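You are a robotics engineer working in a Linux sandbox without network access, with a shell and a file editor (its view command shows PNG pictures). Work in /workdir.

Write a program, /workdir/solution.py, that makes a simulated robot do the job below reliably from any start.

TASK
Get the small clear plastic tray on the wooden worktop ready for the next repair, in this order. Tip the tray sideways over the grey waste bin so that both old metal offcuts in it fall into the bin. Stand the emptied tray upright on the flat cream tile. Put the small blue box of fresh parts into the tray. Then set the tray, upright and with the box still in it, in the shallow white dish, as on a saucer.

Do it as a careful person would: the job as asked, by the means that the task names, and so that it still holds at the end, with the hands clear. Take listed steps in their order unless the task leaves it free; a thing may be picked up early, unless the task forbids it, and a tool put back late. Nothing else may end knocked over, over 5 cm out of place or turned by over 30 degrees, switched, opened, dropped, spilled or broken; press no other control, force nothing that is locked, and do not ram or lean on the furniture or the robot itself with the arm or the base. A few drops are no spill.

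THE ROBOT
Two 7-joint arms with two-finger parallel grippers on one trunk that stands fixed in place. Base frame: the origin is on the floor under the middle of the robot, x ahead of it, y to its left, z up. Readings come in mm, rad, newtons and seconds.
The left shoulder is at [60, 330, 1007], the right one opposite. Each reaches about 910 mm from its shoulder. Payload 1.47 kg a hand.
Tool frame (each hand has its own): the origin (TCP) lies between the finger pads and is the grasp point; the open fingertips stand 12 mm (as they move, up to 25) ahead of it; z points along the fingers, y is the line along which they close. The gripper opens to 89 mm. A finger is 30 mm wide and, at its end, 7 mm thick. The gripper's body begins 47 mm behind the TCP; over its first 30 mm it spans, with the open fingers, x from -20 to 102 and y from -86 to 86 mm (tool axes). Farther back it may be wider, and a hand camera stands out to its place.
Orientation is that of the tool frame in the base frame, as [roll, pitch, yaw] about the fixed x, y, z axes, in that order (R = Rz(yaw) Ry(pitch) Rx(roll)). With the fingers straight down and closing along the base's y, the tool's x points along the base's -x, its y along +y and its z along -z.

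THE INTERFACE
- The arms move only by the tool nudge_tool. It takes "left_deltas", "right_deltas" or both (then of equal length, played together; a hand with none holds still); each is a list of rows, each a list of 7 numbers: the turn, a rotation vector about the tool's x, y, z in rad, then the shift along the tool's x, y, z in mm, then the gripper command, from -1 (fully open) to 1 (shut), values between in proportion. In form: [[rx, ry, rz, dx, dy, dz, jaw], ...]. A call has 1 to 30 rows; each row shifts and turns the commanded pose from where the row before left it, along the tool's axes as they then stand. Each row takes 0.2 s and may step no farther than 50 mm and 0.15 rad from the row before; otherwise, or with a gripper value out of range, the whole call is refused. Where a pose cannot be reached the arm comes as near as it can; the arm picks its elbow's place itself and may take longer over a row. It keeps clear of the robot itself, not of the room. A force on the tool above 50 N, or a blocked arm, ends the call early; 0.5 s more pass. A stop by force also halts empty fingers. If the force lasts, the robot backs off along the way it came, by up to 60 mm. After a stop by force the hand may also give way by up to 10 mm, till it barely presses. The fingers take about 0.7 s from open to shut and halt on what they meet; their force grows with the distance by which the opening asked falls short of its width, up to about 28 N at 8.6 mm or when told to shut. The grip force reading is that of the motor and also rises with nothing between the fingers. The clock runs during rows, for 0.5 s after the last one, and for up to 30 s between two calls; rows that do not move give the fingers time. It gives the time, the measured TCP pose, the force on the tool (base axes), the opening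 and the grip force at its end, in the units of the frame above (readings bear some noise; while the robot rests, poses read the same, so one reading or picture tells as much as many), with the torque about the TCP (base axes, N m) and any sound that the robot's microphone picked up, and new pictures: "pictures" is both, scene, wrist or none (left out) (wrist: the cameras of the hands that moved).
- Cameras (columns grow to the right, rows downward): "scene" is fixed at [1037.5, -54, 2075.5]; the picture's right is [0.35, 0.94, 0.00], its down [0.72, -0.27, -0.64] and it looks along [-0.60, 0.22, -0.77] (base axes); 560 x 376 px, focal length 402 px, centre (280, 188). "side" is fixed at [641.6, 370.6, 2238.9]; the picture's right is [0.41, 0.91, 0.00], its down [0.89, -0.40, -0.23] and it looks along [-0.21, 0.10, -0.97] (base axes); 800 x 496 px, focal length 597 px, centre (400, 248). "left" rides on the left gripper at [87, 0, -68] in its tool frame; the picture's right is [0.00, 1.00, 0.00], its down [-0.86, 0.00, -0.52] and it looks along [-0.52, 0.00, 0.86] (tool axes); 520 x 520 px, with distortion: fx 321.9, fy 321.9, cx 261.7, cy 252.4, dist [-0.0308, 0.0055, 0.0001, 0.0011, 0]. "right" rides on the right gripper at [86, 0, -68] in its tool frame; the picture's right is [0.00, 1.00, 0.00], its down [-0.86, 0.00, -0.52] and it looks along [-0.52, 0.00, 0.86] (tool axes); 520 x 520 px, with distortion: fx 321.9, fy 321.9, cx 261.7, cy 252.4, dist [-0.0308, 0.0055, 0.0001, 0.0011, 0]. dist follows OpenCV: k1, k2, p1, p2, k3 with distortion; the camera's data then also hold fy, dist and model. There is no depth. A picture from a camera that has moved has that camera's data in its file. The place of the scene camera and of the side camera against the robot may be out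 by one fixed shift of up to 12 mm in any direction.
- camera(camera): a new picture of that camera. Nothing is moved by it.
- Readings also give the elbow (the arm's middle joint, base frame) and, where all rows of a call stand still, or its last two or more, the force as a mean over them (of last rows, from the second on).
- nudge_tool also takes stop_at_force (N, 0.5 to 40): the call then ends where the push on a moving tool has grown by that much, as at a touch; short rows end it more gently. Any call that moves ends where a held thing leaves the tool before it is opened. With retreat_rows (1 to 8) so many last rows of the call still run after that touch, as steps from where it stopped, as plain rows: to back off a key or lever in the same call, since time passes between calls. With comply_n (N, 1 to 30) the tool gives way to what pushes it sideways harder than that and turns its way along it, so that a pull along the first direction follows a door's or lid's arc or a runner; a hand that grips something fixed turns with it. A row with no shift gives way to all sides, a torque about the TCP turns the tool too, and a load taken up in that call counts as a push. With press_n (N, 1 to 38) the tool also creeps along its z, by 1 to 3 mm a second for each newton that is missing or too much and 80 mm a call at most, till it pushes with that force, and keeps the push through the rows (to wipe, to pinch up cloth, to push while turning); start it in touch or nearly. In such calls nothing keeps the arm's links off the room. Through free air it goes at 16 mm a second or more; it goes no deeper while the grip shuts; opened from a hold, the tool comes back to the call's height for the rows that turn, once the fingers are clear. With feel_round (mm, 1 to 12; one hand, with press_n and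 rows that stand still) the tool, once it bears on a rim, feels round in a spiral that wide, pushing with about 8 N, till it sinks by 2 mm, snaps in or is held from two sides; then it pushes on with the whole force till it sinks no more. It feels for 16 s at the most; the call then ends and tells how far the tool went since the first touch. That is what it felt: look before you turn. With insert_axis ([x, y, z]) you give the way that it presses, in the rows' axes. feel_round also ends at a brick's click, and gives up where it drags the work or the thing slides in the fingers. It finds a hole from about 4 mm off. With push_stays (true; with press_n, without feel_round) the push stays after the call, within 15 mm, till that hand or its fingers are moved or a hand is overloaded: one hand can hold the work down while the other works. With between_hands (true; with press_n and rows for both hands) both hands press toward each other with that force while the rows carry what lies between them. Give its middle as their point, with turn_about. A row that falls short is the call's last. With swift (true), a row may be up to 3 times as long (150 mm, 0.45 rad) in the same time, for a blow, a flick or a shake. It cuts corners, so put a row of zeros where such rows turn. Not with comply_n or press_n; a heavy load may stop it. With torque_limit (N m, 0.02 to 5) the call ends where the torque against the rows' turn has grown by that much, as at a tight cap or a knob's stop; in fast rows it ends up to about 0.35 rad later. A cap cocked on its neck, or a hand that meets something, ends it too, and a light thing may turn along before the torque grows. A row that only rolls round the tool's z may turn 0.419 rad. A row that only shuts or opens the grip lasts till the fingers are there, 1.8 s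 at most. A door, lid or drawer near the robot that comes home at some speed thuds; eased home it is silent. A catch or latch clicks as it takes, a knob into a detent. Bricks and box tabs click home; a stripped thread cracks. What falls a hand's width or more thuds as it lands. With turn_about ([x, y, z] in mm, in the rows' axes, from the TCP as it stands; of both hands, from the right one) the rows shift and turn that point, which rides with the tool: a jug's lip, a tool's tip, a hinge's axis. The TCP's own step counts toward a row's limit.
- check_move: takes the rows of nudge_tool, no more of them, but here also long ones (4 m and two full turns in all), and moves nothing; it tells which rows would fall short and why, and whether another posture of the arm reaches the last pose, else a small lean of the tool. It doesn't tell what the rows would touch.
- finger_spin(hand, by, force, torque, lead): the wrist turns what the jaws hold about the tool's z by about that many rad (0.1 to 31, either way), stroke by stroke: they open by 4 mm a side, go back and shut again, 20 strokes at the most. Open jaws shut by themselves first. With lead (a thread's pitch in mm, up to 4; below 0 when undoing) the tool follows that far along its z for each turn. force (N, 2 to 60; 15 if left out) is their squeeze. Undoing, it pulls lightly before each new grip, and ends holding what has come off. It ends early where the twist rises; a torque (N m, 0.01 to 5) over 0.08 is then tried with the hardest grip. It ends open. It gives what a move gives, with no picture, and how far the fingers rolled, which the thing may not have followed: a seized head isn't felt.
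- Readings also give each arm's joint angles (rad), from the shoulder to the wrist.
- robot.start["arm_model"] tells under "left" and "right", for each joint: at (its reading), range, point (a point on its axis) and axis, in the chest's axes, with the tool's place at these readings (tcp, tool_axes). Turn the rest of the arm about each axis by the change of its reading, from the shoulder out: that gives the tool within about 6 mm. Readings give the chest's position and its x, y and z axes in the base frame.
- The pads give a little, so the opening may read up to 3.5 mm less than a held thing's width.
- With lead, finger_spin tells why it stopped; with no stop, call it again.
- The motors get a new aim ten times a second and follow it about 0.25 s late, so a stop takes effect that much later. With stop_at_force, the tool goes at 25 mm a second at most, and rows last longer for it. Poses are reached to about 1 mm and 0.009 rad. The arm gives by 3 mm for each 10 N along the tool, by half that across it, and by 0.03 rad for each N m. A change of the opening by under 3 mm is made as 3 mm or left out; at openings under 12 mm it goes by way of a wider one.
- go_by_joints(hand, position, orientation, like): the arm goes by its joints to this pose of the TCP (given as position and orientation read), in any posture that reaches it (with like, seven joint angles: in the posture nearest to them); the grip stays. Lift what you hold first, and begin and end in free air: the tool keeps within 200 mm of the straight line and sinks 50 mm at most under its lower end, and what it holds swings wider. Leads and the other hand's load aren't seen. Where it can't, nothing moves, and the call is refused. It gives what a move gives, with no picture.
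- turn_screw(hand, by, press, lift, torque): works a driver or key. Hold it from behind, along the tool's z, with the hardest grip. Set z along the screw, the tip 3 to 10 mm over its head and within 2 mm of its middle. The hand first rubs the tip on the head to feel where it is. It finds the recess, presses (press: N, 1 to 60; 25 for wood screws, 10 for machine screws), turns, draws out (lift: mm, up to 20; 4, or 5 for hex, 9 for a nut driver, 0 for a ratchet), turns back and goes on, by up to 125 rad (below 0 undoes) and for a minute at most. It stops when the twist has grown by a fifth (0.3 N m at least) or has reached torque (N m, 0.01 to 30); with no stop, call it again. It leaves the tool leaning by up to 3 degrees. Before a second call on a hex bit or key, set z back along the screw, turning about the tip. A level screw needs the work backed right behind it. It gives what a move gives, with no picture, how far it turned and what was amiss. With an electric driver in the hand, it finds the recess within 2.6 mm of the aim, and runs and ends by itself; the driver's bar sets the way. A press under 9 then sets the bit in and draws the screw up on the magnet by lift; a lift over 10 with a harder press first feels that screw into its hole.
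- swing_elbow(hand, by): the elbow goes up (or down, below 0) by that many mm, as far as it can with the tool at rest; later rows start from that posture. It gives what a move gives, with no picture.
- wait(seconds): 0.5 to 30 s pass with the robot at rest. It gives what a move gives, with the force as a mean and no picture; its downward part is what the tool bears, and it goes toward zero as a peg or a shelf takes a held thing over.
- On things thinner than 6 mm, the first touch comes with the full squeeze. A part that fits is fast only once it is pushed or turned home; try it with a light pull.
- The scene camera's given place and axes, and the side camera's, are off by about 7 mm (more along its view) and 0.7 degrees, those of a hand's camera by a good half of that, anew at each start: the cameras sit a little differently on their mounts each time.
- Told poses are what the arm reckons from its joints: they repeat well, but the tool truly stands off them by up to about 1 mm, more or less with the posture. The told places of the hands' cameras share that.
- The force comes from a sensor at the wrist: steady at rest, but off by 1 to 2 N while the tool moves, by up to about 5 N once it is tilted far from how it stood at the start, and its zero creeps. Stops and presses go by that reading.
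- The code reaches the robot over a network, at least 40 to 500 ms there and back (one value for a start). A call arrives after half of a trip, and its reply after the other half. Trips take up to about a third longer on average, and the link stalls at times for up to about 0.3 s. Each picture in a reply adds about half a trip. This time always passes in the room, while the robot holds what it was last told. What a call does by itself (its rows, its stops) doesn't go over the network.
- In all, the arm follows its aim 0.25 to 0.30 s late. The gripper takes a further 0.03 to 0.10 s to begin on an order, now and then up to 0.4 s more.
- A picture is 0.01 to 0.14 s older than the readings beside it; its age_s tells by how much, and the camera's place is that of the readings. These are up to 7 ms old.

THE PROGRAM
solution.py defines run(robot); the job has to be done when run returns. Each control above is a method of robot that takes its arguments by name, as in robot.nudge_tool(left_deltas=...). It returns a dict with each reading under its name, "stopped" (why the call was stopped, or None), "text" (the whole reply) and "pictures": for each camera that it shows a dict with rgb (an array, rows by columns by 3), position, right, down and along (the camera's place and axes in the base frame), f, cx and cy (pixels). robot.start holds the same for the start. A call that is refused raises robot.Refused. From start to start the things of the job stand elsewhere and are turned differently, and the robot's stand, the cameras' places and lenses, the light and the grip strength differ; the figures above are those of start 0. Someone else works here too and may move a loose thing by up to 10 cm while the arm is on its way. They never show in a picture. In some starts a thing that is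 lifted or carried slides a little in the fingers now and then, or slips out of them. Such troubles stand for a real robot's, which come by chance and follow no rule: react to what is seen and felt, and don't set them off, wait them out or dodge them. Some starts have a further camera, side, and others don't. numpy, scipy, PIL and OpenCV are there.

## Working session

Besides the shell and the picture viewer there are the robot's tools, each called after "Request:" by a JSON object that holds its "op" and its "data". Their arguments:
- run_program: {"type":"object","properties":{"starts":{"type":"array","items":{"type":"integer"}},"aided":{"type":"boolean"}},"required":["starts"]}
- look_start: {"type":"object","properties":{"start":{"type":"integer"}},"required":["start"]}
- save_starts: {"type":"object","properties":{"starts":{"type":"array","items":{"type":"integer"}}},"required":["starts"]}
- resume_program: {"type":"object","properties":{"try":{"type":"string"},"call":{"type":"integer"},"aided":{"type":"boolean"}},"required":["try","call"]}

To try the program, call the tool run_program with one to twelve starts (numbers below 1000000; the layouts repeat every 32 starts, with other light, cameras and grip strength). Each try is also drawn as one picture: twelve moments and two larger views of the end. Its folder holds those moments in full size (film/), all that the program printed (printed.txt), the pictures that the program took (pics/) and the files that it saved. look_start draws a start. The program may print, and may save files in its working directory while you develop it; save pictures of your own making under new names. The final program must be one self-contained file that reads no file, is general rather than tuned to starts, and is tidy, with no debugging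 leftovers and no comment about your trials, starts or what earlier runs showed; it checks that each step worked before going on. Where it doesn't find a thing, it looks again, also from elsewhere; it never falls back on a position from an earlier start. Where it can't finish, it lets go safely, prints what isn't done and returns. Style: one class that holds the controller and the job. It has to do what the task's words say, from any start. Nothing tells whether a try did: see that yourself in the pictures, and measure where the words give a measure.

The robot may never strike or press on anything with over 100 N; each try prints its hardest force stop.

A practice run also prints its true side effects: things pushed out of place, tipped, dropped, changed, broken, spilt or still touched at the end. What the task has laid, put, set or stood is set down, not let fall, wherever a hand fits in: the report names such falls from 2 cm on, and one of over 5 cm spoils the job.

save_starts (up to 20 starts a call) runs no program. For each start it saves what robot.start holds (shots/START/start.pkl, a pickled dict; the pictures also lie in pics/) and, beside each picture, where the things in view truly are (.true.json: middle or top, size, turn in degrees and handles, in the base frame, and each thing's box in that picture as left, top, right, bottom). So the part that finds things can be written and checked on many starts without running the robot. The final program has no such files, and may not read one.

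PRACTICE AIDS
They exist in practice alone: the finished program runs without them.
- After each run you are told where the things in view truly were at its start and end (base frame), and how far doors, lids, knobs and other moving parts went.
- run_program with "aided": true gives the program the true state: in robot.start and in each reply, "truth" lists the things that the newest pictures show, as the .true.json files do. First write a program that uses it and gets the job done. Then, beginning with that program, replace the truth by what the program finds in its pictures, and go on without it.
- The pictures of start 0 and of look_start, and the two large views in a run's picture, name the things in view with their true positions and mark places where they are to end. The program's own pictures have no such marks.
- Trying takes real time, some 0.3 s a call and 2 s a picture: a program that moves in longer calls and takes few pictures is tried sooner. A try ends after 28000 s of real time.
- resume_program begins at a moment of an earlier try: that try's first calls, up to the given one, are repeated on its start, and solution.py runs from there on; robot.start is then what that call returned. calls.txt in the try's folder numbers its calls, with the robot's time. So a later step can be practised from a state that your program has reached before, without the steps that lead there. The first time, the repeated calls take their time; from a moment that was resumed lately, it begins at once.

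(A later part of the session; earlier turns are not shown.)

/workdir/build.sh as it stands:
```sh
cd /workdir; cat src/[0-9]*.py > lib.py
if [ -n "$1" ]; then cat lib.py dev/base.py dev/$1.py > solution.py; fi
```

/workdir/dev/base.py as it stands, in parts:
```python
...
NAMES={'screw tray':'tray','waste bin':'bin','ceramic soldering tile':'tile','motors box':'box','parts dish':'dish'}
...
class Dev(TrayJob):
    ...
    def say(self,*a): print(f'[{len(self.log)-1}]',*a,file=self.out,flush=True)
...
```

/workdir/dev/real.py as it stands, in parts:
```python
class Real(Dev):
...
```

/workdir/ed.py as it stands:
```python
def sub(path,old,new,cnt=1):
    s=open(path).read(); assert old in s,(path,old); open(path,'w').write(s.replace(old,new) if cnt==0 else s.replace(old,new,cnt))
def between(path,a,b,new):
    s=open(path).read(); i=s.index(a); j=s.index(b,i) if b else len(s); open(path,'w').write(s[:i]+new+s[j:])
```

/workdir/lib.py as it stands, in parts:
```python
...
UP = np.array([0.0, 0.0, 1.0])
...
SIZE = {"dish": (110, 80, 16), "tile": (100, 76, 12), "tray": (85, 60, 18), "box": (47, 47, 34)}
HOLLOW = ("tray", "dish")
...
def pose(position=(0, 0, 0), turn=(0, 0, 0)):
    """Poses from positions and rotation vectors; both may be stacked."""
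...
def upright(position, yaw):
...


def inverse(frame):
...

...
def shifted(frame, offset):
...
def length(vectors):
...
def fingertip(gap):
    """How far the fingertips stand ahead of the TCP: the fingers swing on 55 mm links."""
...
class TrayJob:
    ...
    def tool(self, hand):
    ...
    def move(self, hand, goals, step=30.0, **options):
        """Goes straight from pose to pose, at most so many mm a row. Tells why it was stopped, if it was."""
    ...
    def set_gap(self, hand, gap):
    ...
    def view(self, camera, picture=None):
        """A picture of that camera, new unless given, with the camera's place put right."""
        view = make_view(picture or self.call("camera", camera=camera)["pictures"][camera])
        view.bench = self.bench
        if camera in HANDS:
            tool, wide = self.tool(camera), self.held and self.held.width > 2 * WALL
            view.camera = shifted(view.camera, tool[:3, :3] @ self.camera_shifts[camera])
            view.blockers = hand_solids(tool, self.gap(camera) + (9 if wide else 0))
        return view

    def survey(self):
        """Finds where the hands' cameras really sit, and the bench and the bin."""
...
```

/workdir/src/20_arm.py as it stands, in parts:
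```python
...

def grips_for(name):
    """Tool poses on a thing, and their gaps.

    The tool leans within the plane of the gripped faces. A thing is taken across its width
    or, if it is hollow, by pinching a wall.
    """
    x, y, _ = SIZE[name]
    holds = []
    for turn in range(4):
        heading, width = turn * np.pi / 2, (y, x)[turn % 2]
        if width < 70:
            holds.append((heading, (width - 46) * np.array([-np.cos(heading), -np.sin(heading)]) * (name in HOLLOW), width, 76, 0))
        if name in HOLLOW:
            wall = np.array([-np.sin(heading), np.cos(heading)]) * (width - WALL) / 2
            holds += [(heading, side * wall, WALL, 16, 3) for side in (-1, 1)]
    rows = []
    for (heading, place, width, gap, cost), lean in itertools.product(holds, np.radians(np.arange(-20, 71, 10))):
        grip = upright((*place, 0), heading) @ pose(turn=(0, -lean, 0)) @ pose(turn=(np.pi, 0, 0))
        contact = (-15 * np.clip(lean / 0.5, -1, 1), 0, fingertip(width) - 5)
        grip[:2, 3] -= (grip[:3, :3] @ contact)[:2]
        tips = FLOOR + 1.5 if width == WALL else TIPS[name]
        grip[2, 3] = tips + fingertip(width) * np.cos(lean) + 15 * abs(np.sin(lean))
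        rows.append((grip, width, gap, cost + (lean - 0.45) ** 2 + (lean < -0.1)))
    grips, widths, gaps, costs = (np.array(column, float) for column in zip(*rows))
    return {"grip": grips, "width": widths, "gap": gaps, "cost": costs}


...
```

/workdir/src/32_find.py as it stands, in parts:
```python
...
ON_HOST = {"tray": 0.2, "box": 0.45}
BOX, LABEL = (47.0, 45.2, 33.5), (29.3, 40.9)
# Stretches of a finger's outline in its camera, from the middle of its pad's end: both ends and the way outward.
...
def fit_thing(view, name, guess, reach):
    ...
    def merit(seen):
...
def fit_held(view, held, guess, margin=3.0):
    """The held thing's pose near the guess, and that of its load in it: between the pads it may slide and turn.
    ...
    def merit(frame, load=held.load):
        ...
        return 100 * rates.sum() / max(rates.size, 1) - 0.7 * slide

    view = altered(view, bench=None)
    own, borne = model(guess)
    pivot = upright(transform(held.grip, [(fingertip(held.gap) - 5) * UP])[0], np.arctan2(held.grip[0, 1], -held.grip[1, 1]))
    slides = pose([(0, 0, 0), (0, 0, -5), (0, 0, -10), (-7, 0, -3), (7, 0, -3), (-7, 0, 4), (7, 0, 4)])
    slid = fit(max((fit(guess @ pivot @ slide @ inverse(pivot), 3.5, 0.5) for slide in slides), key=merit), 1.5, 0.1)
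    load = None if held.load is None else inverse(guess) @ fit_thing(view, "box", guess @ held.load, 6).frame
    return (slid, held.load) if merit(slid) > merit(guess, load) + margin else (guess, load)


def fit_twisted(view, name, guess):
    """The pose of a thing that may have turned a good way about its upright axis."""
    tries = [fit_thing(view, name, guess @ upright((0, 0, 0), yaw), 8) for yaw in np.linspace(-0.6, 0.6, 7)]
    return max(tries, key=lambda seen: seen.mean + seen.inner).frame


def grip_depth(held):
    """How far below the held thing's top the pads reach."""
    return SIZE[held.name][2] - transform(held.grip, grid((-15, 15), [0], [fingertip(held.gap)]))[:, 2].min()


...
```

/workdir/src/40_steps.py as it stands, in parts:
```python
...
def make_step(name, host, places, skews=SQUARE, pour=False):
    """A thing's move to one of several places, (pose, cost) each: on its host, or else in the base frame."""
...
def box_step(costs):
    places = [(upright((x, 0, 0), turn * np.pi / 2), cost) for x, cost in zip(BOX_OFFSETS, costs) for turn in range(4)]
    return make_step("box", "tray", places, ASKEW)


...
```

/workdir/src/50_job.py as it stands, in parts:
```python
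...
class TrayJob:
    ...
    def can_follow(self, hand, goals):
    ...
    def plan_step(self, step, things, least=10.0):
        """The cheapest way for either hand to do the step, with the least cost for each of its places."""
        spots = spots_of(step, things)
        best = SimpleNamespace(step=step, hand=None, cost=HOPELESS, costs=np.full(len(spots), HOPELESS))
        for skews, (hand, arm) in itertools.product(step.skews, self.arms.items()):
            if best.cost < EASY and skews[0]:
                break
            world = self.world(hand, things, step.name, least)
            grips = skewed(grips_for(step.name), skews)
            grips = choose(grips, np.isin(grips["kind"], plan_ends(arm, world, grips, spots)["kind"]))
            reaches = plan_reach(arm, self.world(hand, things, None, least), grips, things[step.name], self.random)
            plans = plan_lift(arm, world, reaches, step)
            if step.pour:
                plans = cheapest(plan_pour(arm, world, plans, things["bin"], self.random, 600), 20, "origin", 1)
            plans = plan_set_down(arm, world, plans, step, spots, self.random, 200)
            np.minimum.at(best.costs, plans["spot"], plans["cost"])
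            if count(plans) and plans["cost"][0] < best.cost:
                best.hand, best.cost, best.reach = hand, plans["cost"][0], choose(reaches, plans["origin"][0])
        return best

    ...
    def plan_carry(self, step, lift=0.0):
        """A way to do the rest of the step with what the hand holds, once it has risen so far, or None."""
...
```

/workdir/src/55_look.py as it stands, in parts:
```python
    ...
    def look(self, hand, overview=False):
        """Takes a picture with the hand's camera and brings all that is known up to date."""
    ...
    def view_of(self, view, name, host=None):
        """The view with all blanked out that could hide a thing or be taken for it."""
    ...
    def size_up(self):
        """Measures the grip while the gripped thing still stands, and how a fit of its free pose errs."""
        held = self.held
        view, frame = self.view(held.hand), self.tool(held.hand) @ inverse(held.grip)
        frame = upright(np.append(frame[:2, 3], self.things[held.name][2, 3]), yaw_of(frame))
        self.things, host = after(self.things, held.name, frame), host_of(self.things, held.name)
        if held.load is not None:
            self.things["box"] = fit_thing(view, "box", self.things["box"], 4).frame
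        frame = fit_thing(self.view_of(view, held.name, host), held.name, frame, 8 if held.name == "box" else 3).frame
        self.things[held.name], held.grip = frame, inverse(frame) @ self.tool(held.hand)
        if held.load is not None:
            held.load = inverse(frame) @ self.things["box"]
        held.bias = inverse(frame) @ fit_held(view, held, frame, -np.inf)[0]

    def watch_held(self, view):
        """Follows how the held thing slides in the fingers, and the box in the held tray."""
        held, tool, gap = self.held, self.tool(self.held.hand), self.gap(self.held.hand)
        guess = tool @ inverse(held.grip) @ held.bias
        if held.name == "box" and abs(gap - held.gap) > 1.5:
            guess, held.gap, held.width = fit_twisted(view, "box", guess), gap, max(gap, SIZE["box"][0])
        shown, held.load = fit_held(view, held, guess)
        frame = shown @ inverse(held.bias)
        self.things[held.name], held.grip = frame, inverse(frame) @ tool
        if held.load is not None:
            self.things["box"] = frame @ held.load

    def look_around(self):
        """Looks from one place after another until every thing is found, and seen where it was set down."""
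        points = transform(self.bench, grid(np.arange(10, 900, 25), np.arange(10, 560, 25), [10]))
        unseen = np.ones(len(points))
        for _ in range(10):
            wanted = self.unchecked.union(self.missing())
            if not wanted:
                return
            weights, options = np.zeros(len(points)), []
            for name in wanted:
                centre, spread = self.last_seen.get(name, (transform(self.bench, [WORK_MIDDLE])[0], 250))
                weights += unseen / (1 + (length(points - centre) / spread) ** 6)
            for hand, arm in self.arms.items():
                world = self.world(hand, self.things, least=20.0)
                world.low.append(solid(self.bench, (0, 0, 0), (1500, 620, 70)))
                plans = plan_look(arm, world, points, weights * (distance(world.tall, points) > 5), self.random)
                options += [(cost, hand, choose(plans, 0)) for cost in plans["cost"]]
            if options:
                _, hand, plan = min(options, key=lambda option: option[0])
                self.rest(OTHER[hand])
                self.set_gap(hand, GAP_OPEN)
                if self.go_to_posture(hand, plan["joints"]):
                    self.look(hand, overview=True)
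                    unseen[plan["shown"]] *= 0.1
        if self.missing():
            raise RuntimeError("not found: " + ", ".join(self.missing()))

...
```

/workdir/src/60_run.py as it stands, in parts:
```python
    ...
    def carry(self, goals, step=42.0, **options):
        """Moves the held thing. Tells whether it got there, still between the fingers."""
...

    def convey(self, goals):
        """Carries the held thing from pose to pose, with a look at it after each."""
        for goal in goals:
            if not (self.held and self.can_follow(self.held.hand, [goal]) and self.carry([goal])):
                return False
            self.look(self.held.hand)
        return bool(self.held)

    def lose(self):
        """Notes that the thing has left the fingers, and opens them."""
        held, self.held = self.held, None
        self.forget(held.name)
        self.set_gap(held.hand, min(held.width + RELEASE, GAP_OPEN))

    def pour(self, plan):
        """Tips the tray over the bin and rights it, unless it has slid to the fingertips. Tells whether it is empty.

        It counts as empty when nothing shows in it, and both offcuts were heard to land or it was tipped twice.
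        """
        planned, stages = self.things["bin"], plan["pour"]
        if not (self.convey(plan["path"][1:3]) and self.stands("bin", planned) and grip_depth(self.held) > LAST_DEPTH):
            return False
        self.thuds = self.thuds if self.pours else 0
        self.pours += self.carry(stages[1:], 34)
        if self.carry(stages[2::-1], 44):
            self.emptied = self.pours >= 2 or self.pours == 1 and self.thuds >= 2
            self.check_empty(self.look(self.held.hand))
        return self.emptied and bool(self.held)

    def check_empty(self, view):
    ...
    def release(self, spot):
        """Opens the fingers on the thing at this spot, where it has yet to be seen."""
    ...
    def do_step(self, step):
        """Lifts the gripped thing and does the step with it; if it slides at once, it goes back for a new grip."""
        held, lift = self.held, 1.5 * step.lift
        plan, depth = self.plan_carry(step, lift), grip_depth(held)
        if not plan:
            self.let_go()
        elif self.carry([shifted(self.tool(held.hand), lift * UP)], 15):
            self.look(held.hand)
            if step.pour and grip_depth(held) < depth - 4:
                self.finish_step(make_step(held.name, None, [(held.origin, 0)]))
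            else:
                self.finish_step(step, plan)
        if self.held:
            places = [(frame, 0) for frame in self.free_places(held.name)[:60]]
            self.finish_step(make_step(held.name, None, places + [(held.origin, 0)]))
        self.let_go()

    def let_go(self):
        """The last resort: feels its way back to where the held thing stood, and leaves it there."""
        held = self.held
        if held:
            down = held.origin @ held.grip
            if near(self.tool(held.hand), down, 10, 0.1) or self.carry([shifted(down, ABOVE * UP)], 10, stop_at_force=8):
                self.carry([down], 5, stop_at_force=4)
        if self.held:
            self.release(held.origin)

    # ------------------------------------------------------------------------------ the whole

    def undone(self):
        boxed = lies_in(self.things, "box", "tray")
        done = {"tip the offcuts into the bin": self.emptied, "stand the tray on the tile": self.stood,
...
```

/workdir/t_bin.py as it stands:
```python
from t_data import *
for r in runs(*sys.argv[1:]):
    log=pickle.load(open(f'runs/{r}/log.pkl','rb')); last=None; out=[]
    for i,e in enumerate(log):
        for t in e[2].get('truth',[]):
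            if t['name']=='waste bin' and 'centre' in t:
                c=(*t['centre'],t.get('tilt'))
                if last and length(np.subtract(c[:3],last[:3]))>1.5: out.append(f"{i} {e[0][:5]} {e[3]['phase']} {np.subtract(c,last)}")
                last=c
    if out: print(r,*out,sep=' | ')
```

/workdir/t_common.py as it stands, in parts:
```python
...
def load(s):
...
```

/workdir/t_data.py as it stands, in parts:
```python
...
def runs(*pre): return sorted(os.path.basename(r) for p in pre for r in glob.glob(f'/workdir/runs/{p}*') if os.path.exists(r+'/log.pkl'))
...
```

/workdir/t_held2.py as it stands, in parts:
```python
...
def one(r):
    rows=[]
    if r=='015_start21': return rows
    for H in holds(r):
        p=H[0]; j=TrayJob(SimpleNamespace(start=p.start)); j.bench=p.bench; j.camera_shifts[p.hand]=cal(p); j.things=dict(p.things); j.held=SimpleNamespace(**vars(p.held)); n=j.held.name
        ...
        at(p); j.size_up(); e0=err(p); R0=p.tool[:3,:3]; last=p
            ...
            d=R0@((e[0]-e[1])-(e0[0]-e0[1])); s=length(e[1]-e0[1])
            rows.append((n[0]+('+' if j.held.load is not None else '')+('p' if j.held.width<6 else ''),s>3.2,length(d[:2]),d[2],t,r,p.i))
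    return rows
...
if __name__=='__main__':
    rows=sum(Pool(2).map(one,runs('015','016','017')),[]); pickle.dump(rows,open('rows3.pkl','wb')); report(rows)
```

View /workdir/view/m.png

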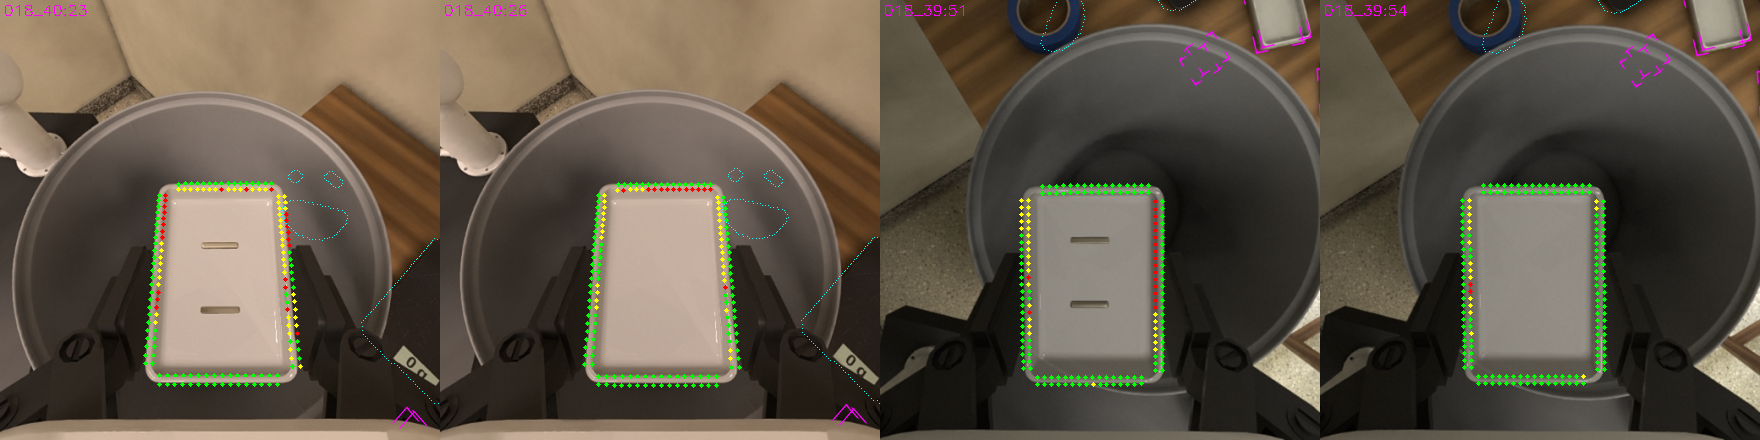

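```bash
cd /workdir && export OMP_NUM_THREADS=1 OPENBLAS_NUM_THREADS=1 && cat > t_off2.py <<'E'
from t_data import *
rows=[]
for r in runs(*sys.argv[1:]):
    log=pickle.load(open(f'runs/{r}/log.pkl','rb'))
    for i,e in enumerate(log[1:],1):
        if e[2].get('heard') and e[3]['phase']=='pour':
            z=[t['centre'][2]-1165 for t in e[2]['truth'] if t['name']=='screw tray' and 'centre' in t]
            under=any('offcut' in t['name'] and t.get('centre',t.get('top'))[2]<898 for x in log[i:] for t in x[2].get('truth',[]))
            if z: rows.append((int(z[0]),'*'*under))
            break
print(*[f'{a}{b}' for a,b in sorted(rows)])
E
python t_off2.py 013 014 015 016 017 018; grep -n "POUR_TILTS =" -B3 -A3 src/20_arm.py; sed -n '/^def refine/,/^def hand_room/p' src/20_arm.py
```

```text
48 52 62 63 63 68 68 69 72 73 73 74 75 80 80* 81 85 91 92 92 100 104 104 105 108 109 111 112 114 116 117 128 130 132* 133 139 140 143 146 146 147* 149 149 152 152 153 153 154 154 156 158 158 175 181
168-TIPS = {"tray": 2.0, "dish": 3.0, "box": 17.0}
169-# How far over its place a thing may be let go where the fingers have no room to open lower down.
170-DROPS = np.array([0.0, 13.0])
171:POUR_TILTS = np.radians((0, 45, 90, 130))
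172-
173-
174-def choose(plans, index):
def refine(attempt, plans, knobs, random, budget):
    """The cheapest results of attempt(plans), which reads so many numbers from -1 to 1 in their field "knobs".

    The knobs are set at random first, and then to values near those that did well.
    """
    sources = np.resize(np.argsort(plans["cost"]), 2 * budget * bool(count(plans)))
    settings, best = random.uniform(-1, 1, (len(sources), knobs)), None
    for spread in (0.3, 0.15, None):
        results = attempt({**choose(plans, sources), "knobs": settings, "source": sources})
        best = results if best is None else {key: np.concatenate([best[key], results[key]]) for key in best}
        best = cheapest(best, budget, "source")
        if not spread or not count(best):
            return best
        parents = np.resize(np.arange(min(count(best), 25)), budget // 2)
        sources = best["source"][parents]
        settings = np.clip(best["knobs"][parents] + random.normal(0, spread, (len(parents), knobs)), -1, 1)


def hand_room(world, tools, gaps, grips=None, held=None):
```

```bash
cd /workdir && export OMP_NUM_THREADS=1 OPENBLAS_NUM_THREADS=1
python - <<'E'
from ed import *
p='src/32_find.py'
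between(p,'def fit_twisted(','def grip_depth','''def fit_twisted(view, guess):
    """The pose of the box, which shutting fingers may have turned and pushed a good way."""
    tries = [fit_thing(view, "box", guess @ upright((0, 0, 0), yaw), 14) for yaw in np.linspace(-0.6, 0.6, 7)]
    return max((fit_thing(view, "box", seen.frame, 3) for seen in tries), key=lambda seen: seen.mean + seen.inner).frame


''')
sub(p,'    return (slid, held.load) if merit(slid) > merit(guess, load) + margin else (guess, load)','''    frame, load = (slid, held.load) if merit(slid) > merit(guess, load) + margin else (guess, load)
    return SimpleNamespace(frame=frame, load=load, merit=merit(frame, load))''')
p='src/55_look.py'
sub(p,'''        frame = fit_thing(self.view_of(view, held.name, host), held.name, frame, 8 if held.name == "box" else 3).frame
''','''        plain = self.view_of(view, held.name, host)
        frame = fit_twisted(plain, frame) if held.name == "box" else fit_thing(plain, held.name, frame, 3).frame
''')
sub(p,'        held.bias = inverse(frame) @ fit_held(view, held, frame, -np.inf)[0]','''        shown = fit_held(view, held, frame, -np.inf)
        held.bias, held.merit = inverse(frame) @ shown.frame, shown.merit''')
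sub(p,'fit_twisted(view, "box", guess)','fit_twisted(view, guess)')
sub(p,'''        shown, held.load = fit_held(view, held, guess)
        frame = shown @ inverse(held.bias)
        self.things[held.name], held.grip = frame, inverse(frame) @ tool
''','''        shown = fit_held(view, held, guess)
        frame, held.now = shown.frame @ inverse(held.bias), shown.merit
        self.things[held.name], held.grip, held.load = frame, inverse(frame) @ tool, shown.load
''')
s=open('t_held2.py').read()
s=s.replace("t,r,p.i))","t,r,p.i,j.held.merit,j.held.now,p.true[n].tilt))").replace("runs('015','016','017')","runs(*sys.argv[1:])")
open('t_held2.py','w').write(s)
E
sh build.sh real && python t_held2.py 015 016 017 018 2>/dev/null; python - <<'E'
import pickle,numpy as np
rows=pickle.load(open('/workdir/rows3.pkl','rb'))
for k in sorted({w[0] for w in rows}):
    a=np.array([w[7:10] for w in rows if w[0]==k and w[9]<20]); print(k,len(a),'ref',np.percentile(a[:,0],[0,10,50]).round(),'now',np.percentile(a[:,1],[0,2,10,50]).round(),'ratio',np.percentile(a[:,1]/a[:,0],[0,2,10,50]).round(2))
print([(w[5],w[6],w[0],round(w[7]),round(w[8]),w[9]) for w in rows if w[9]>=20][:8])
E
```

```text
b still 169 xy [0.7 1.5 2.5] z [-2.3 -1.6 -0.5  0.8  3.2] >3.5: 1 t0.13
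b slid 23 xy [0.7 2.1 2.9] z [-2.1 -2.  -1.2 -0.2 -0. ] >3.5: 0 t0.16
dp still 32 xy [0.5 1.  1.3] z [-0.5 -0.4 -0.   1.2  1.7] >3.5: 0 t0.14
t still 136 xy [0.8 1.5 3.1] z [-3.6 -1.9 -0.6  0.2  0.5] >3.5: 1 t0.18
t slid 42 xy [0.8 1.5 2.1] z [-2.8 -2.1 -0.7  0.5  0.7] >3.5: 0 t0.17
t+ still 72 xy [0.6 1.4 2. ] z [-2.1 -0.8 -0.   0.8  1.3] >3.5: 0 t0.28
t+ slid 24 xy [54.9 66.2 67.3] z [ 1.   2.7  7.  28.6 28.7] >3.5: 24 t0.29
t+p still 77 xy [1.  1.7 2.2] z [-3.8 -2.2 -0.3  1.1  1.4] >3.5: 1 t0.22
t+p slid 3 xy [1.8 1.8 1.8] z [-2.  -1.9 -1.6 -1.5 -1.5] >3.5: 0 t0.21
tp still 72 xy [0.8 1.7 3.7] z [-1.4 -0.9  0.1  1.7  1.9] >3.5: 1 t0.11
tp slid 24 xy [1.1 2.1 2.9] z [-1.3 -1.1 -0.4  1.6  1.8] >3.5: 0 t0.12
15_29tp 16_21t+p 17_34t 17_7b 18_32t+
b 192 ref [71. 83. 88.] now [50. 59. 66. 86.] ratio [0.57 0.66 0.75 0.97]
dp 32 ref [64. 65. 78.] now [62. 63. 65. 83.] ratio [0.89 0.91 0.96 1.02]
t 178 ref [50. 73. 79.] now [29. 33. 49. 65.] ratio [0.36 0.43 0.64 0.83]
t+ 72 ref [66. 69. 76.] now [56. 62. 67. 77.] ratio [0.72 0.74 0.86 1.03]
t+p 80 ref [63. 65. 79.] now [55. 57. 62. 72.] ratio [0.7  0.72 0.77 0.91]
tp 96 ref [73. 74. 79.] now [30. 45. 59. 72.] ratio [0.4  0.53 0.72 0.89]
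[('018_start32', 102, 't+', 78, 5, 58), ('018_start32', 104, 't+', 78, 18, 58), ('018_start32', 106, 't+', 78, 9, 68), ('018_start32', 108, 't+', 78, 8, 128), ('018_start32', 115, 't+', 78, 4, 130), ('018_start32', 117, 't+', 78, 7, 130), ('018_start32', 119, 't+', 78, 4, 125), ('018_start32', 121, 't+', 78, 8, 125)]
```

```bash
cd /workdir && export OMP_NUM_THREADS=1 OPENBLAS_NUM_THREADS=1 && cat build.sh && cat > dev/resume.py <<'E'
# resumes the job's state from an earlier try's log
def restore(robot,run,i):
    log=pickle.load(open(f'/workdir/runs/{run}/log.pkl','rb')); now=robot.start
    class R:
        start=log[0][2]; Refused=robot.Refused
        def __getattr__(s,k): return getattr(robot,k)
    j=Real(R()); j.survey(); n=log[i][3]
    j.reading=[e[2] for e in log[:i+1] if 'left_position' in e[2]][-1]; j.things=dict(n['things']); j.bench=n['bench']; j.emptied=j.stood=n['emptied']; j.pours=1; j.thuds=2
    if n['held']: j.held=SimpleNamespace(**n['held']); j.jaws[j.held.hand]=1.
    return j
def show(j,tag):
    r=j.log[-1][2]; h=j.hand
    print(tag,r.get(h+'_position'),r.get(h+'_finger_gap'),r.get(h+'_ft_force'),(r.get('stopped') or '')[:30],[(t['name'][-4:],t['centre'],t['tilt'],t['yaw']) for t in r.get('truth',[]) if t['name'] in NAMES and 'tilt' in t and t['name'][-3:]!='bin' and t['name'][-4:]!='dish'])
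E
cat > dev/x.py <<'E'
def run(robot):
    j=restore(robot,'018_start32',101); h=j.held; j.hand=h.hand
    down=h.origin@h.grip
    for z in (50,40,30,20,10,0):
        j.move(h.hand,[shifted(down,z*UP)],5,stop_at_force=20); show(j,z)
    j.set_gap(h.hand,70); show(j,'open')
    j.move(h.hand,[shifted(down,60*UP)],10); show(j,'up')
E
cat lib.py dev/base.py dev/real.py dev/resume.py dev/x.py > solution.py; sed -n 100,104p runs/018_start32/calls.txt | cut -c1-100
```

```text
cd /workdir; cat src/[0-9]*.py > lib.py
if [ -n "$1" ]; then cat lib.py dev/base.py dev/$1.py > solution.py; fi
100 156.6 s camera
101 159.2 s nudge_tool
102 159.3 s camera
103 160.8 s nudge_tool
104 160.9 s camera
```

Request:
{"op": "resume_program", "data": {"try": "018_start32", "call": 101, "aided": true}}

```text
start 32: the program ran to its end; ended at 172 s after 8 calls; force stops 0; side effects: none; picture: runs/019_start32/film.png
truly, at the start (base frame, mm): screw tray middle [559.0, 433.0, 904.0], turned 21.0 degrees; waste bin middle [336.0, 547.0, 1030.0], turned 87.0 degrees; ceramic soldering tile middle [717.0, 443.0, 901.0], turned 22.0 degrees; motors box middle [515.0, 553.0, 912.0], turned 137.0 degrees; screw tray top [559.0, 433.0, 899.0], turned 21.0 degrees; parts dish middle [763.0, 570.0, 903.0], turned 90.0 degrees
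truly, at the end (base frame, mm): screw tray middle [742.0, 454.0, 916.0], turned -3.0 degrees; waste bin middle [336.0, 547.0, 1030.0], turned 87.0 degrees; ceramic soldering tile middle [718.0, 443.0, 901.0], turned 22.0 degrees; motors box middle [743.0, 469.0, 928.0], turned 84.0 degrees; screw tray top [742.0, 454.0, 911.0], turned -3.0 degrees; parts dish middle [741.0, 572.0, 903.0], turned 70.0 degrees; motors drawer middle [880.0, 532.0, 997.0], slid to 0.0 (shut 0.0, open 130.0); shields drawer middle [880.0, 532.0, 922.0], slid to 0.0 (shut 0.0, open 130.0); cameras drawer middle [880.0, 532.0, 1072.0], slid to 0.0 (shut 0.0, open 130.0); kitchen scale tare button middle [728.0, 664.0, 914.0], slid to -0.0 (shut 0.0, open 2.0); picks drawer middle [1005.0, 532.0, 997.0], slid to 0.0 (shut 0.0, open 130.0); tested drawer middle [1005.0, 532.0, 922.0], slid to 0.0 (shut 0.0, open 130.0); boards drawer middle [1005.0, 532.0, 1072.0], slid to 0.0 (shut 0.0, open 130.0); kitchen scale middle [673.0, 750.0, 904.0], turned 0.0 degrees; grey cupboard drawer middle [495.0, 576.0, 780.0], slid to 0.0 (shut 0.0, open 475.0); top grey drawer unit drawer middle [1050.0, 575.0, 779.0], slid to 0.0 (shut 0.0, open 475.0)
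truly, parts that move: cameras drawer slides from 0 (shut) to 130 (open) mm: 0 at the start, 0 to 0 on the way, 0 at the end; motors drawer slides from 0 (shut) to 130 (open) mm: 0 at the start, 0 to 0 on the way, 0 at the end; kitchen scale tare button slides from 0 (shut) to 2 (open) mm: -0 at the start, -0 to -0 on the way, -0 at the end; shields drawer slides from 0 (shut) to 130 (open) mm: 0 at the start, 0 to 0 on the way, 0 at the end; grey cupboard drawer slides from 0 (shut) to 475 (open) mm: 0 at the start, 0 to 0 on the way, 0 at the end; boards drawer slides from 0 (shut) to 130 (open) mm: 0 at the start, 0 to 0 on the way, 0 at the end; picks drawer slides from 0 (shut) to 130 (open) mm: 0 at the start, 0 to 0 on the way, 0 at the end; tested drawer slides from 0 (shut) to 130 (open) mm: 0 at the start, 0 to 0 on the way, 0 at the end
50 [704.1, 431.4, 993.7] 59.9 [-5.4, -3.0, 14.7]  [('tray', [710.0, 436.0, 947.0], 55, -41.0), ('tile', [717.0, 443.0, 901.0], 0, 22.0), (' box', [720.0, 452.0, 940.0], 55, 49.0)]
40 [703.0, 433.8, 963.9] 0.0 [0.6, -0.9, 0.6] stopped in row 6 (left hand):  [('tray', [739.0, 455.0, 916.0], 0, -5.0), ('tile', [717.0, 443.0, 901.0], 0, 22.0), (' box', [741.0, 471.0, 928.0], 0, 85.0)]
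30 [704.1, 433.0, 963.5] 0.0 [0.4, -0.8, 1.0]  [('tray', [739.0, 455.0, 916.0], 0, -5.0), ('tile', [717.0, 443.0, 901.0], 0, 22.0), (' box', [741.0, 471.0, 928.0], 0, 85.0)]
20 [703.8, 433.4, 953.7] 0.0 [0.2, -0.7, 1.5]  [('tray', [740.0, 456.0, 916.0], 0, -6.0), ('tile', [717.0, 443.0, 901.0], 0, 22.0), (' box', [742.0, 473.0, 928.0], 0, 84.0)]
10 [704.1, 432.8, 951.1] 0.0 [0.0, -0.6, 11.1]  [('tray', [741.0, 457.0, 916.0], 0, -6.0), ('tile', [717.0, 443.0, 901.0], 0, 22.0), (' box', [744.0, 473.0, 928.0], 0, 84.0)]
0 [704.7, 432.9, 951.3] 0.0 [0.5, -0.8, 4.6] stopped in row 5 (left hand):  [('tray', [741.0, 457.0, 916.0], 0, -6.0), ('tile', [718.0, 443.0, 901.0], 0, 22.0), (' box', [745.0, 474.0, 928.0], 0, 84.0)]
open [703.2, 432.5, 949.4] 69.9 [0.4, -0.7, 1.1]  [('tray', [742.0, 454.0, 916.0], 0, -3.0), ('tile', [718.0, 443.0, 901.0], 0, 22.0), (' box', [743.0, 469.0, 928.0], 0, 84.0)]
up [704.4, 433.7, 994.0] 69.9 [0.4, -0.7, 0.7]  [('tray', [742.0, 454.0, 916.0], 0, -3.0), ('tile', [718.0, 443.0, 901.0], 0, 22.0), (' box', [743.0, 469.0, 928.0], 0, 84.0)]
```

```bash
cd /workdir && cat > dev/x.py <<'E'
def run(robot):
    j=restore(robot,'018_start32',101); h=j.held; j.hand=h.hand
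    down=h.origin@h.grip
    j.move(h.hand,[down],5,stop_at_force=4); show(j,'down')
    j.set_gap(h.hand,69); show(j,'open')
    j.move(h.hand,[shifted(j.tool(h.hand),42*UP)],10); show(j,'up')
E
cat lib.py dev/base.py dev/real.py dev/resume.py dev/x.py > solution.py
```

```text
(no output)
```

Request:
{"op": "resume_program", "data": {"try": "018_start32", "call": 101, "aided": true}}

```text
start 32: the program ran to its end; ended at 165 s after 3 calls; force stops 0; side effects: none; picture: runs/020_start32/film.png
truly, at the start (base frame, mm): screw tray middle [559.0, 433.0, 904.0], turned 21.0 degrees; waste bin middle [336.0, 547.0, 1030.0], turned 87.0 degrees; ceramic soldering tile middle [717.0, 443.0, 901.0], turned 22.0 degrees; motors box middle [515.0, 553.0, 912.0], turned 137.0 degrees; screw tray top [559.0, 433.0, 899.0], turned 21.0 degrees; parts dish middle [763.0, 570.0, 903.0], turned 90.0 degrees
truly, at the end (base frame, mm): screw tray middle [688.0, 416.0, 916.0], turned -42.0 degrees; waste bin middle [336.0, 547.0, 1030.0], turned 87.0 degrees; ceramic soldering tile middle [717.0, 443.0, 901.0], turned 22.0 degrees; motors box middle [685.0, 414.0, 928.0], turned 46.0 degrees; screw tray top [688.0, 416.0, 911.0], turned -42.0 degrees; parts dish middle [741.0, 572.0, 903.0], turned 70.0 degrees; cameras drawer middle [880.0, 532.0, 1072.0], slid to 0.0 (shut 0.0, open 130.0); motors drawer middle [880.0, 532.0, 997.0], slid to 0.0 (shut 0.0, open 130.0); shields drawer middle [880.0, 532.0, 922.0], slid to 0.0 (shut 0.0, open 130.0); kitchen scale tare button middle [728.0, 664.0, 914.0], slid to -0.0 (shut 0.0, open 2.0); boards drawer middle [1005.0, 532.0, 1072.0], slid to 0.0 (shut 0.0, open 130.0); picks drawer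 middle [1005.0, 532.0, 997.0], slid to 0.0 (shut 0.0, open 130.0); tested drawer middle [1005.0, 532.0, 922.0], slid to 0.0 (shut 0.0, open 130.0); kitchen scale middle [673.0, 750.0, 904.0], turned 0.0 degrees; grey cupboard drawer middle [495.0, 576.0, 780.0], slid to 0.0 (shut 0.0, open 475.0); cells drawer middle [1130.0, 532.0, 1072.0], slid to 0.0 (shut 0.0, open 130.0)
truly, parts that move: motors drawer slides from 0 (shut) to 130 (open) mm: 0 at the start, 0 to 0 on the way, 0 at the end; cameras drawer slides from 0 (shut) to 130 (open) mm: 0 at the start, 0 to 0 on the way, 0 at the end; shields drawer slides from 0 (shut) to 130 (open) mm: 0 at the start, 0 to 0 on the way, 0 at the end; kitchen scale tare button slides from 0 (shut) to 2 (open) mm: -0 at the start, -0 to -0 on the way, -0 at the end; picks drawer slides from 0 (shut) to 130 (open) mm: 0 at the start, 0 to 0 on the way, 0 at the end; boards drawer slides from 0 (shut) to 130 (open) mm: 0 at the start, 0 to 0 on the way, 0 at the end; tested drawer slides from 0 (shut) to 130 (open) mm: 0 at the start, 0 to 0 on the way, 0 at the end; grey cupboard drawer slides from 0 (shut) to 475 (open) mm: 0 at the start, 0 to 0 on the way, 0 at the end
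down [703.0, 433.9, 996.0] 59.9 [0.6, -1.0, 1.1] stopped in row 3 (left hand):  [('tray', [707.0, 437.0, 948.0], 58, -42.0), ('tile', [717.0, 443.0, 901.0], 0, 22.0), (' box', [718.0, 453.0, 940.0], 58, 48.0)]
open [703.0, 433.9, 996.0] 68.8 [0.4, -0.6, 0.9]  [('tray', [688.0, 416.0, 916.0], 0, -42.0), ('tile', [717.0, 443.0, 901.0], 0, 22.0), (' box', [685.0, 414.0, 928.0], 0, 46.0)]
up [702.9, 434.1, 1037.8] 68.8 [0.4, -0.8, 0.9]  [('tray', [688.0, 416.0, 916.0], 0, -42.0), ('tile', [717.0, 443.0, 901.0], 0, 22.0), (' box', [685.0, 414.0, 928.0], 0, 46.0)]
```

```bash
cd /workdir && export OMP_NUM_THREADS=1 OPENBLAS_NUM_THREADS=1 && python - <<'E'
from ed import *
p='src/20_arm.py'
between(p,'def grips_for(','        if name in HOLLOW:\n            wall','''def grips_for(name, pour):
    """Tool poses on a thing, and their gaps.

    The tool leans within the plane of the gripped faces. A thing is taken across its width or,
    if it is hollow, by pinching a wall. The tray is best balanced when taken at its middle, but
    for a pour it is taken nearer to one end.
    """
    x, y, _ = SIZE[name]
    holds = []
    for turn in range(4):
        heading, width = turn * np.pi / 2, (y, x)[turn % 2]
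        if width < 70:
            backs = [(0, 0)] if name == "box" else [(14, 0)] if pour else [(0, 0), (7, 0.6), (14, 1.8)]
            holds += [(heading, -back * np.array([np.cos(heading), np.sin(heading)]), width, 76, cost) for back, cost in backs]
''')
sub('src/50_job.py','grips_for(step.name)','grips_for(step.name, step.pour)')
sub('src/40_steps.py','turn * np.pi / 2), cost) for x, cost','turn * np.pi / 2), cost + abs(x) / 30) for x, cost')
sub('src/32_find.py','BOX, LABEL =','''# A held thing whose edges suit the picture less than this, out of 100, has swung round in the fingers.
LEAST_MERIT = 22
BOX, LABEL =''')
p='src/55_look.py'
sub(p,'''        shown = fit_held(view, held, frame, -np.inf)
        held.bias, held.merit = inverse(frame) @ shown.frame, shown.merit''','''        held.bias = inverse(frame) @ fit_held(view, held, frame, -np.inf).frame''')
between(p,'        frame, held.now =','    def look_around','''        held.swung = shown.merit < LEAST_MERIT
        if not held.swung:
            frame = shown.frame @ inverse(held.bias)
            self.things[held.name], held.grip, held.load = frame, inverse(frame) @ tool, shown.load
            if held.load is not None:
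                self.things["box"] = frame @ held.load

''')
p='src/60_run.py'
between(p,'    def convey(','    def lose(','''    def convey(self, goals):
        """Carries the held thing from pose to pose, with a look at it after each."""
        for goal in goals:
            if not (self.held and self.can_follow(self.held.hand, [goal]) and self.carry([goal])):
                return False
            self.inspect()
        return bool(self.held)

    def inspect(self):
        """Looks at the held thing, and puts it back if it has swung round in the fingers."""
        view = self.look(self.held.hand)
        if self.held.swung:
            self.let_go()
        elif self.held.name == "tray":
            self.check_empty(view)

''')
sub(p,'            self.check_empty(self.look(self.held.hand))\n','            self.inspect()\n')
sub(p,'            self.look(held.hand)\n            if step.pour','            self.inspect()\n            if step.pour')
between(p,'    def let_go(','    # ------------------------------------------------------------------------------ the whole','''    def let_go(self):
        """The last resort: feels its way back to where the held thing stood, and leaves it there."""
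        held = self.held
        if not held:
            return
        down = held.origin @ held.grip
        if length((self.tool(held.hand) - down)[:2, 3]) > 15:
            plan = self.plan_carry(make_step(held.name, None, [(shifted(held.origin, 30 * UP), 0)]))
            self.carry(plan["path"][1:-1] if plan else [shifted(down, 70 * UP)], 10, stop_at_force=8)
        self.carry([down], 5, stop_at_force=4)
        if self.held:
            self.release(held.origin)

''')
E
grep -n "check_empty" src/*.py dev/*.py
```

```text
src/60_run.py:56:            self.check_empty(view)
src/60_run.py:79:    def check_empty(self, view):
src/60_run.py:191:            self.check_empty(self.look(way.hand))
dev/real.py:19:    def check_empty(self,view):
dev/real.py:20:        e=self.emptied; super().check_empty(view)
```

```bash
cd /workdir && export OMP_NUM_THREADS=1 OPENBLAS_NUM_THREADS=1 && python - <<'E'
from ed import *
p='src/60_run.py'
sub(p,'''        elif self.held.name == "tray":
            self.check_empty(view)
''','''        return view
''')
sub(p,'''self.thuds >= 2
            self.inspect()
''','''self.thuds >= 2
            self.check_empty(self.inspect())
''')
sub('dev/base.py',"    def lose(self):","    def let_go(self):\n        if self.held: self.say('LET GO',self.held.name,getattr(self.held,'swung',None))\n        super().let_go()\n    def lose(self):")
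s=open('t_held2.py').read().replace(",j.held.merit,j.held.now,p.true[n].tilt","");open('t_held2.py','w').write(s)
E
sh build.sh real && cat t_plan.py
```

```text
from t_common import *
class Fake: pass
def job(s):
    d,th,b=load(s); r=Fake(); r.start=d; j=TrayJob(r); j.bench=b; j.things=th
    tr=json.load(open(f'/workdir/shots/{s}/pics/000_scene.true.json'))['things']
    j.clutter=[solid(upright(t['centre'],np.radians(t['yaw'])),-np.array(t['size'])/2,np.array(t['size'])/2) for t in tr if t['name'] in('kitchen scale','masking tape')]
    return j
def desc(w):
    if not w.hand: return 'NONE'
    r=w.reach; sk=np.degrees(wrap(yaw_of(r['open']),np.pi/2)); return f"{w.step.name}>{w.step.host or '-'} {w.hand[0]} w{r['width']:.0f} l{np.degrees(np.arcsin(r['grip'][2,0])):.0f}{f' s{sk:.0f}' if abs(sk)>1 else ''} c{w.cost:.1f}"
if __name__=='__main__':
  for s in [int(a) for a in sys.argv[1:]] or range(31):
    j=job(s); t=time.time(); line=f'{s:2d} '
    for _ in range(8):
        if not j.undone(): break
        w=j.plan_next(); line+=desc(w)+' | '
        if not w.hand: continue
        j.things=after(j.things,w.step.name,spots_of(w.step,j.things)[w.costs.argmin()][0]); j.shifted.append(None if w.step.host else w.step.name)
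        j.emptied|=w.step.pour; j.stood|=w.step.host=='tile'
    print(line,f'{time.time()-t:.0f}s',flush=True)
```

```bash
cd /workdir && export OMP_NUM_THREADS=1 OPENBLAS_NUM_THREADS=1 && python - <<'E'
from ed import *
sub('t_plan.py',"""else ''} c{w.cost:.1f}\"""","""else ''}{f' b{abs((r["grip"]@pose((-15*np.clip(np.arcsin(r["grip"][2,0])/.5,-1,1),0,fingertip(60)-5)))[0,3]):.0f}' if r['width']==60 and not w.step.pour else ''} c{w.cost:.1f}\"""")
E
(python t_plan.py $(seq 0 2 30) > /tmp/a.txt & python t_plan.py $(seq 1 2 29) > /tmp/b.txt; wait); sort -n /tmp/a.txt /tmp/b.txt | sed 's/tray>tile/T/; s/box>tray/B/; s/tray>dish/D/; s/ | /|/g'
```

```text
 0 dish>- l w3 l40 c5.2|T l w60 l40 c3.4|B l w47 l40 c1.0|D l w60 l60 b0 c3.5| 22s
 1 dish>- r w3 l40 c7.8|T r w3 l50 c9.2|B r w47 l40 c1.0|D r w60 l60 b7 c5.3| 80s
 2 tray>- r w60 l50 s11 b7 c7.5|T r w60 l40 c3.5|B r w47 l40 c1.0|D r w3 l40 c4.8| 29s
 3 T r w60 l30 c3.6|B r w47 l20 c0.9|D r w3 l40 c4.6| 8s
 4 tray>- l w3 l40 c8.0|T l w60 l40 c3.7|B l w47 l20 c1.6|D l w60 l60 b0 c5.0| 45s
 5 T r w60 l50 c3.8|B r w47 l30 c0.9|D r w60 l40 b0 c3.1| 8s
 6 dish>- r w3 l40 c7.8|T r w60 l40 c3.2|B r w47 l40 c0.8|D r w3 l40 c4.8| 13s
 7 dish>- r w3 l50 c5.8|T r w60 l30 c7.0|B r w47 l30 c0.9|D r w60 l50 b0 c4.2| 13s
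 8 T r w60 l40 c4.6|B r w47 l50 s-23 c4.8|D r w60 l30 b0 c2.9| 7s
 9 T r w60 l50 c2.9|B r w47 l30 c0.7|D r w60 l50 b0 c3.8| 8s
10 T r w60 l40 c4.0|B r w47 l70 c2.0|D r w3 l40 c4.6| 10s
11 T r w3 l50 c7.7|B r w47 l60 c1.7|D r w60 l40 b0 c3.4| 9s
12 T r w3 l60 c8.2|B r w47 l30 c0.6|D r w3 l40 c5.1| 5s
13 T r w60 l30 c2.9|B r w47 l40 s11 c3.2|D r w60 l40 b0 c3.1| 7s
14 T r w3 l40 c7.8|B r w47 l40 s23 c4.6|D r w3 l40 c4.8| 5s
15 T r w3 l40 c7.9|box>- l w47 l50 c2.8|B r w47 l60 c2.7|D r w3 l40 c5.0| 21s
16 T r w60 l50 c3.8|B r w47 l40 c1.2|D r w3 l50 c7.6| 12s
17 T r w60 l50 c3.1|B r w47 l20 c0.7|D r w60 l30 b0 c3.0| 10s
18 T r w60 l40 c2.8|B r w47 l40 c1.0|D r w3 l40 c5.4| 7s
19 T r w60 l40 c3.9|B r w47 l50 s11 c3.2|D r w3 l40 c4.7| 7s
20 T r w60 l50 c2.6|B r w47 l50 s-11 c2.5|D r w60 l50 b0 c3.3| 9s
21 T r w3 l40 c8.6|B r w47 l30 c0.7|D r w3 l40 c4.7| 7s
22 T r w60 l40 c4.1|B r w47 l50 c1.1|D r w3 l40 c5.0| 11s
23 T r w60 l60 c3.7|B r w47 l50 c1.0|D r w3 l40 c4.7| 8s
24 T r w60 l60 c4.1|B r w47 l30 c0.7|D r w60 l50 b0 c4.1| 10s
25 T r w60 l40 c2.8|B r w47 l30 c0.6|D r w3 l40 c6.5| 10s
26 T r w60 l40 c4.3|B r w47 l40 s-11 c3.2|D r w60 l50 b0 c4.0| 9s
27 T r w60 l50 c3.7|B r w47 l40 c1.0|D r w3 l40 c4.7| 9s
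28 T l w60 l60 c4.9|B r w47 l40 c0.9|D r w3 l40 c4.5| 9s
29 T r w3 l40 c8.1|B r w47 l40 c0.9|D r w60 l60 b0 c4.5| 7s
30 tray>- r w60 l50 s-11 b0 c7.4|T r w60 l30 c2.7|B r w47 l50 c1.2|D r w60 l40 b0 c4.0| 67s
```

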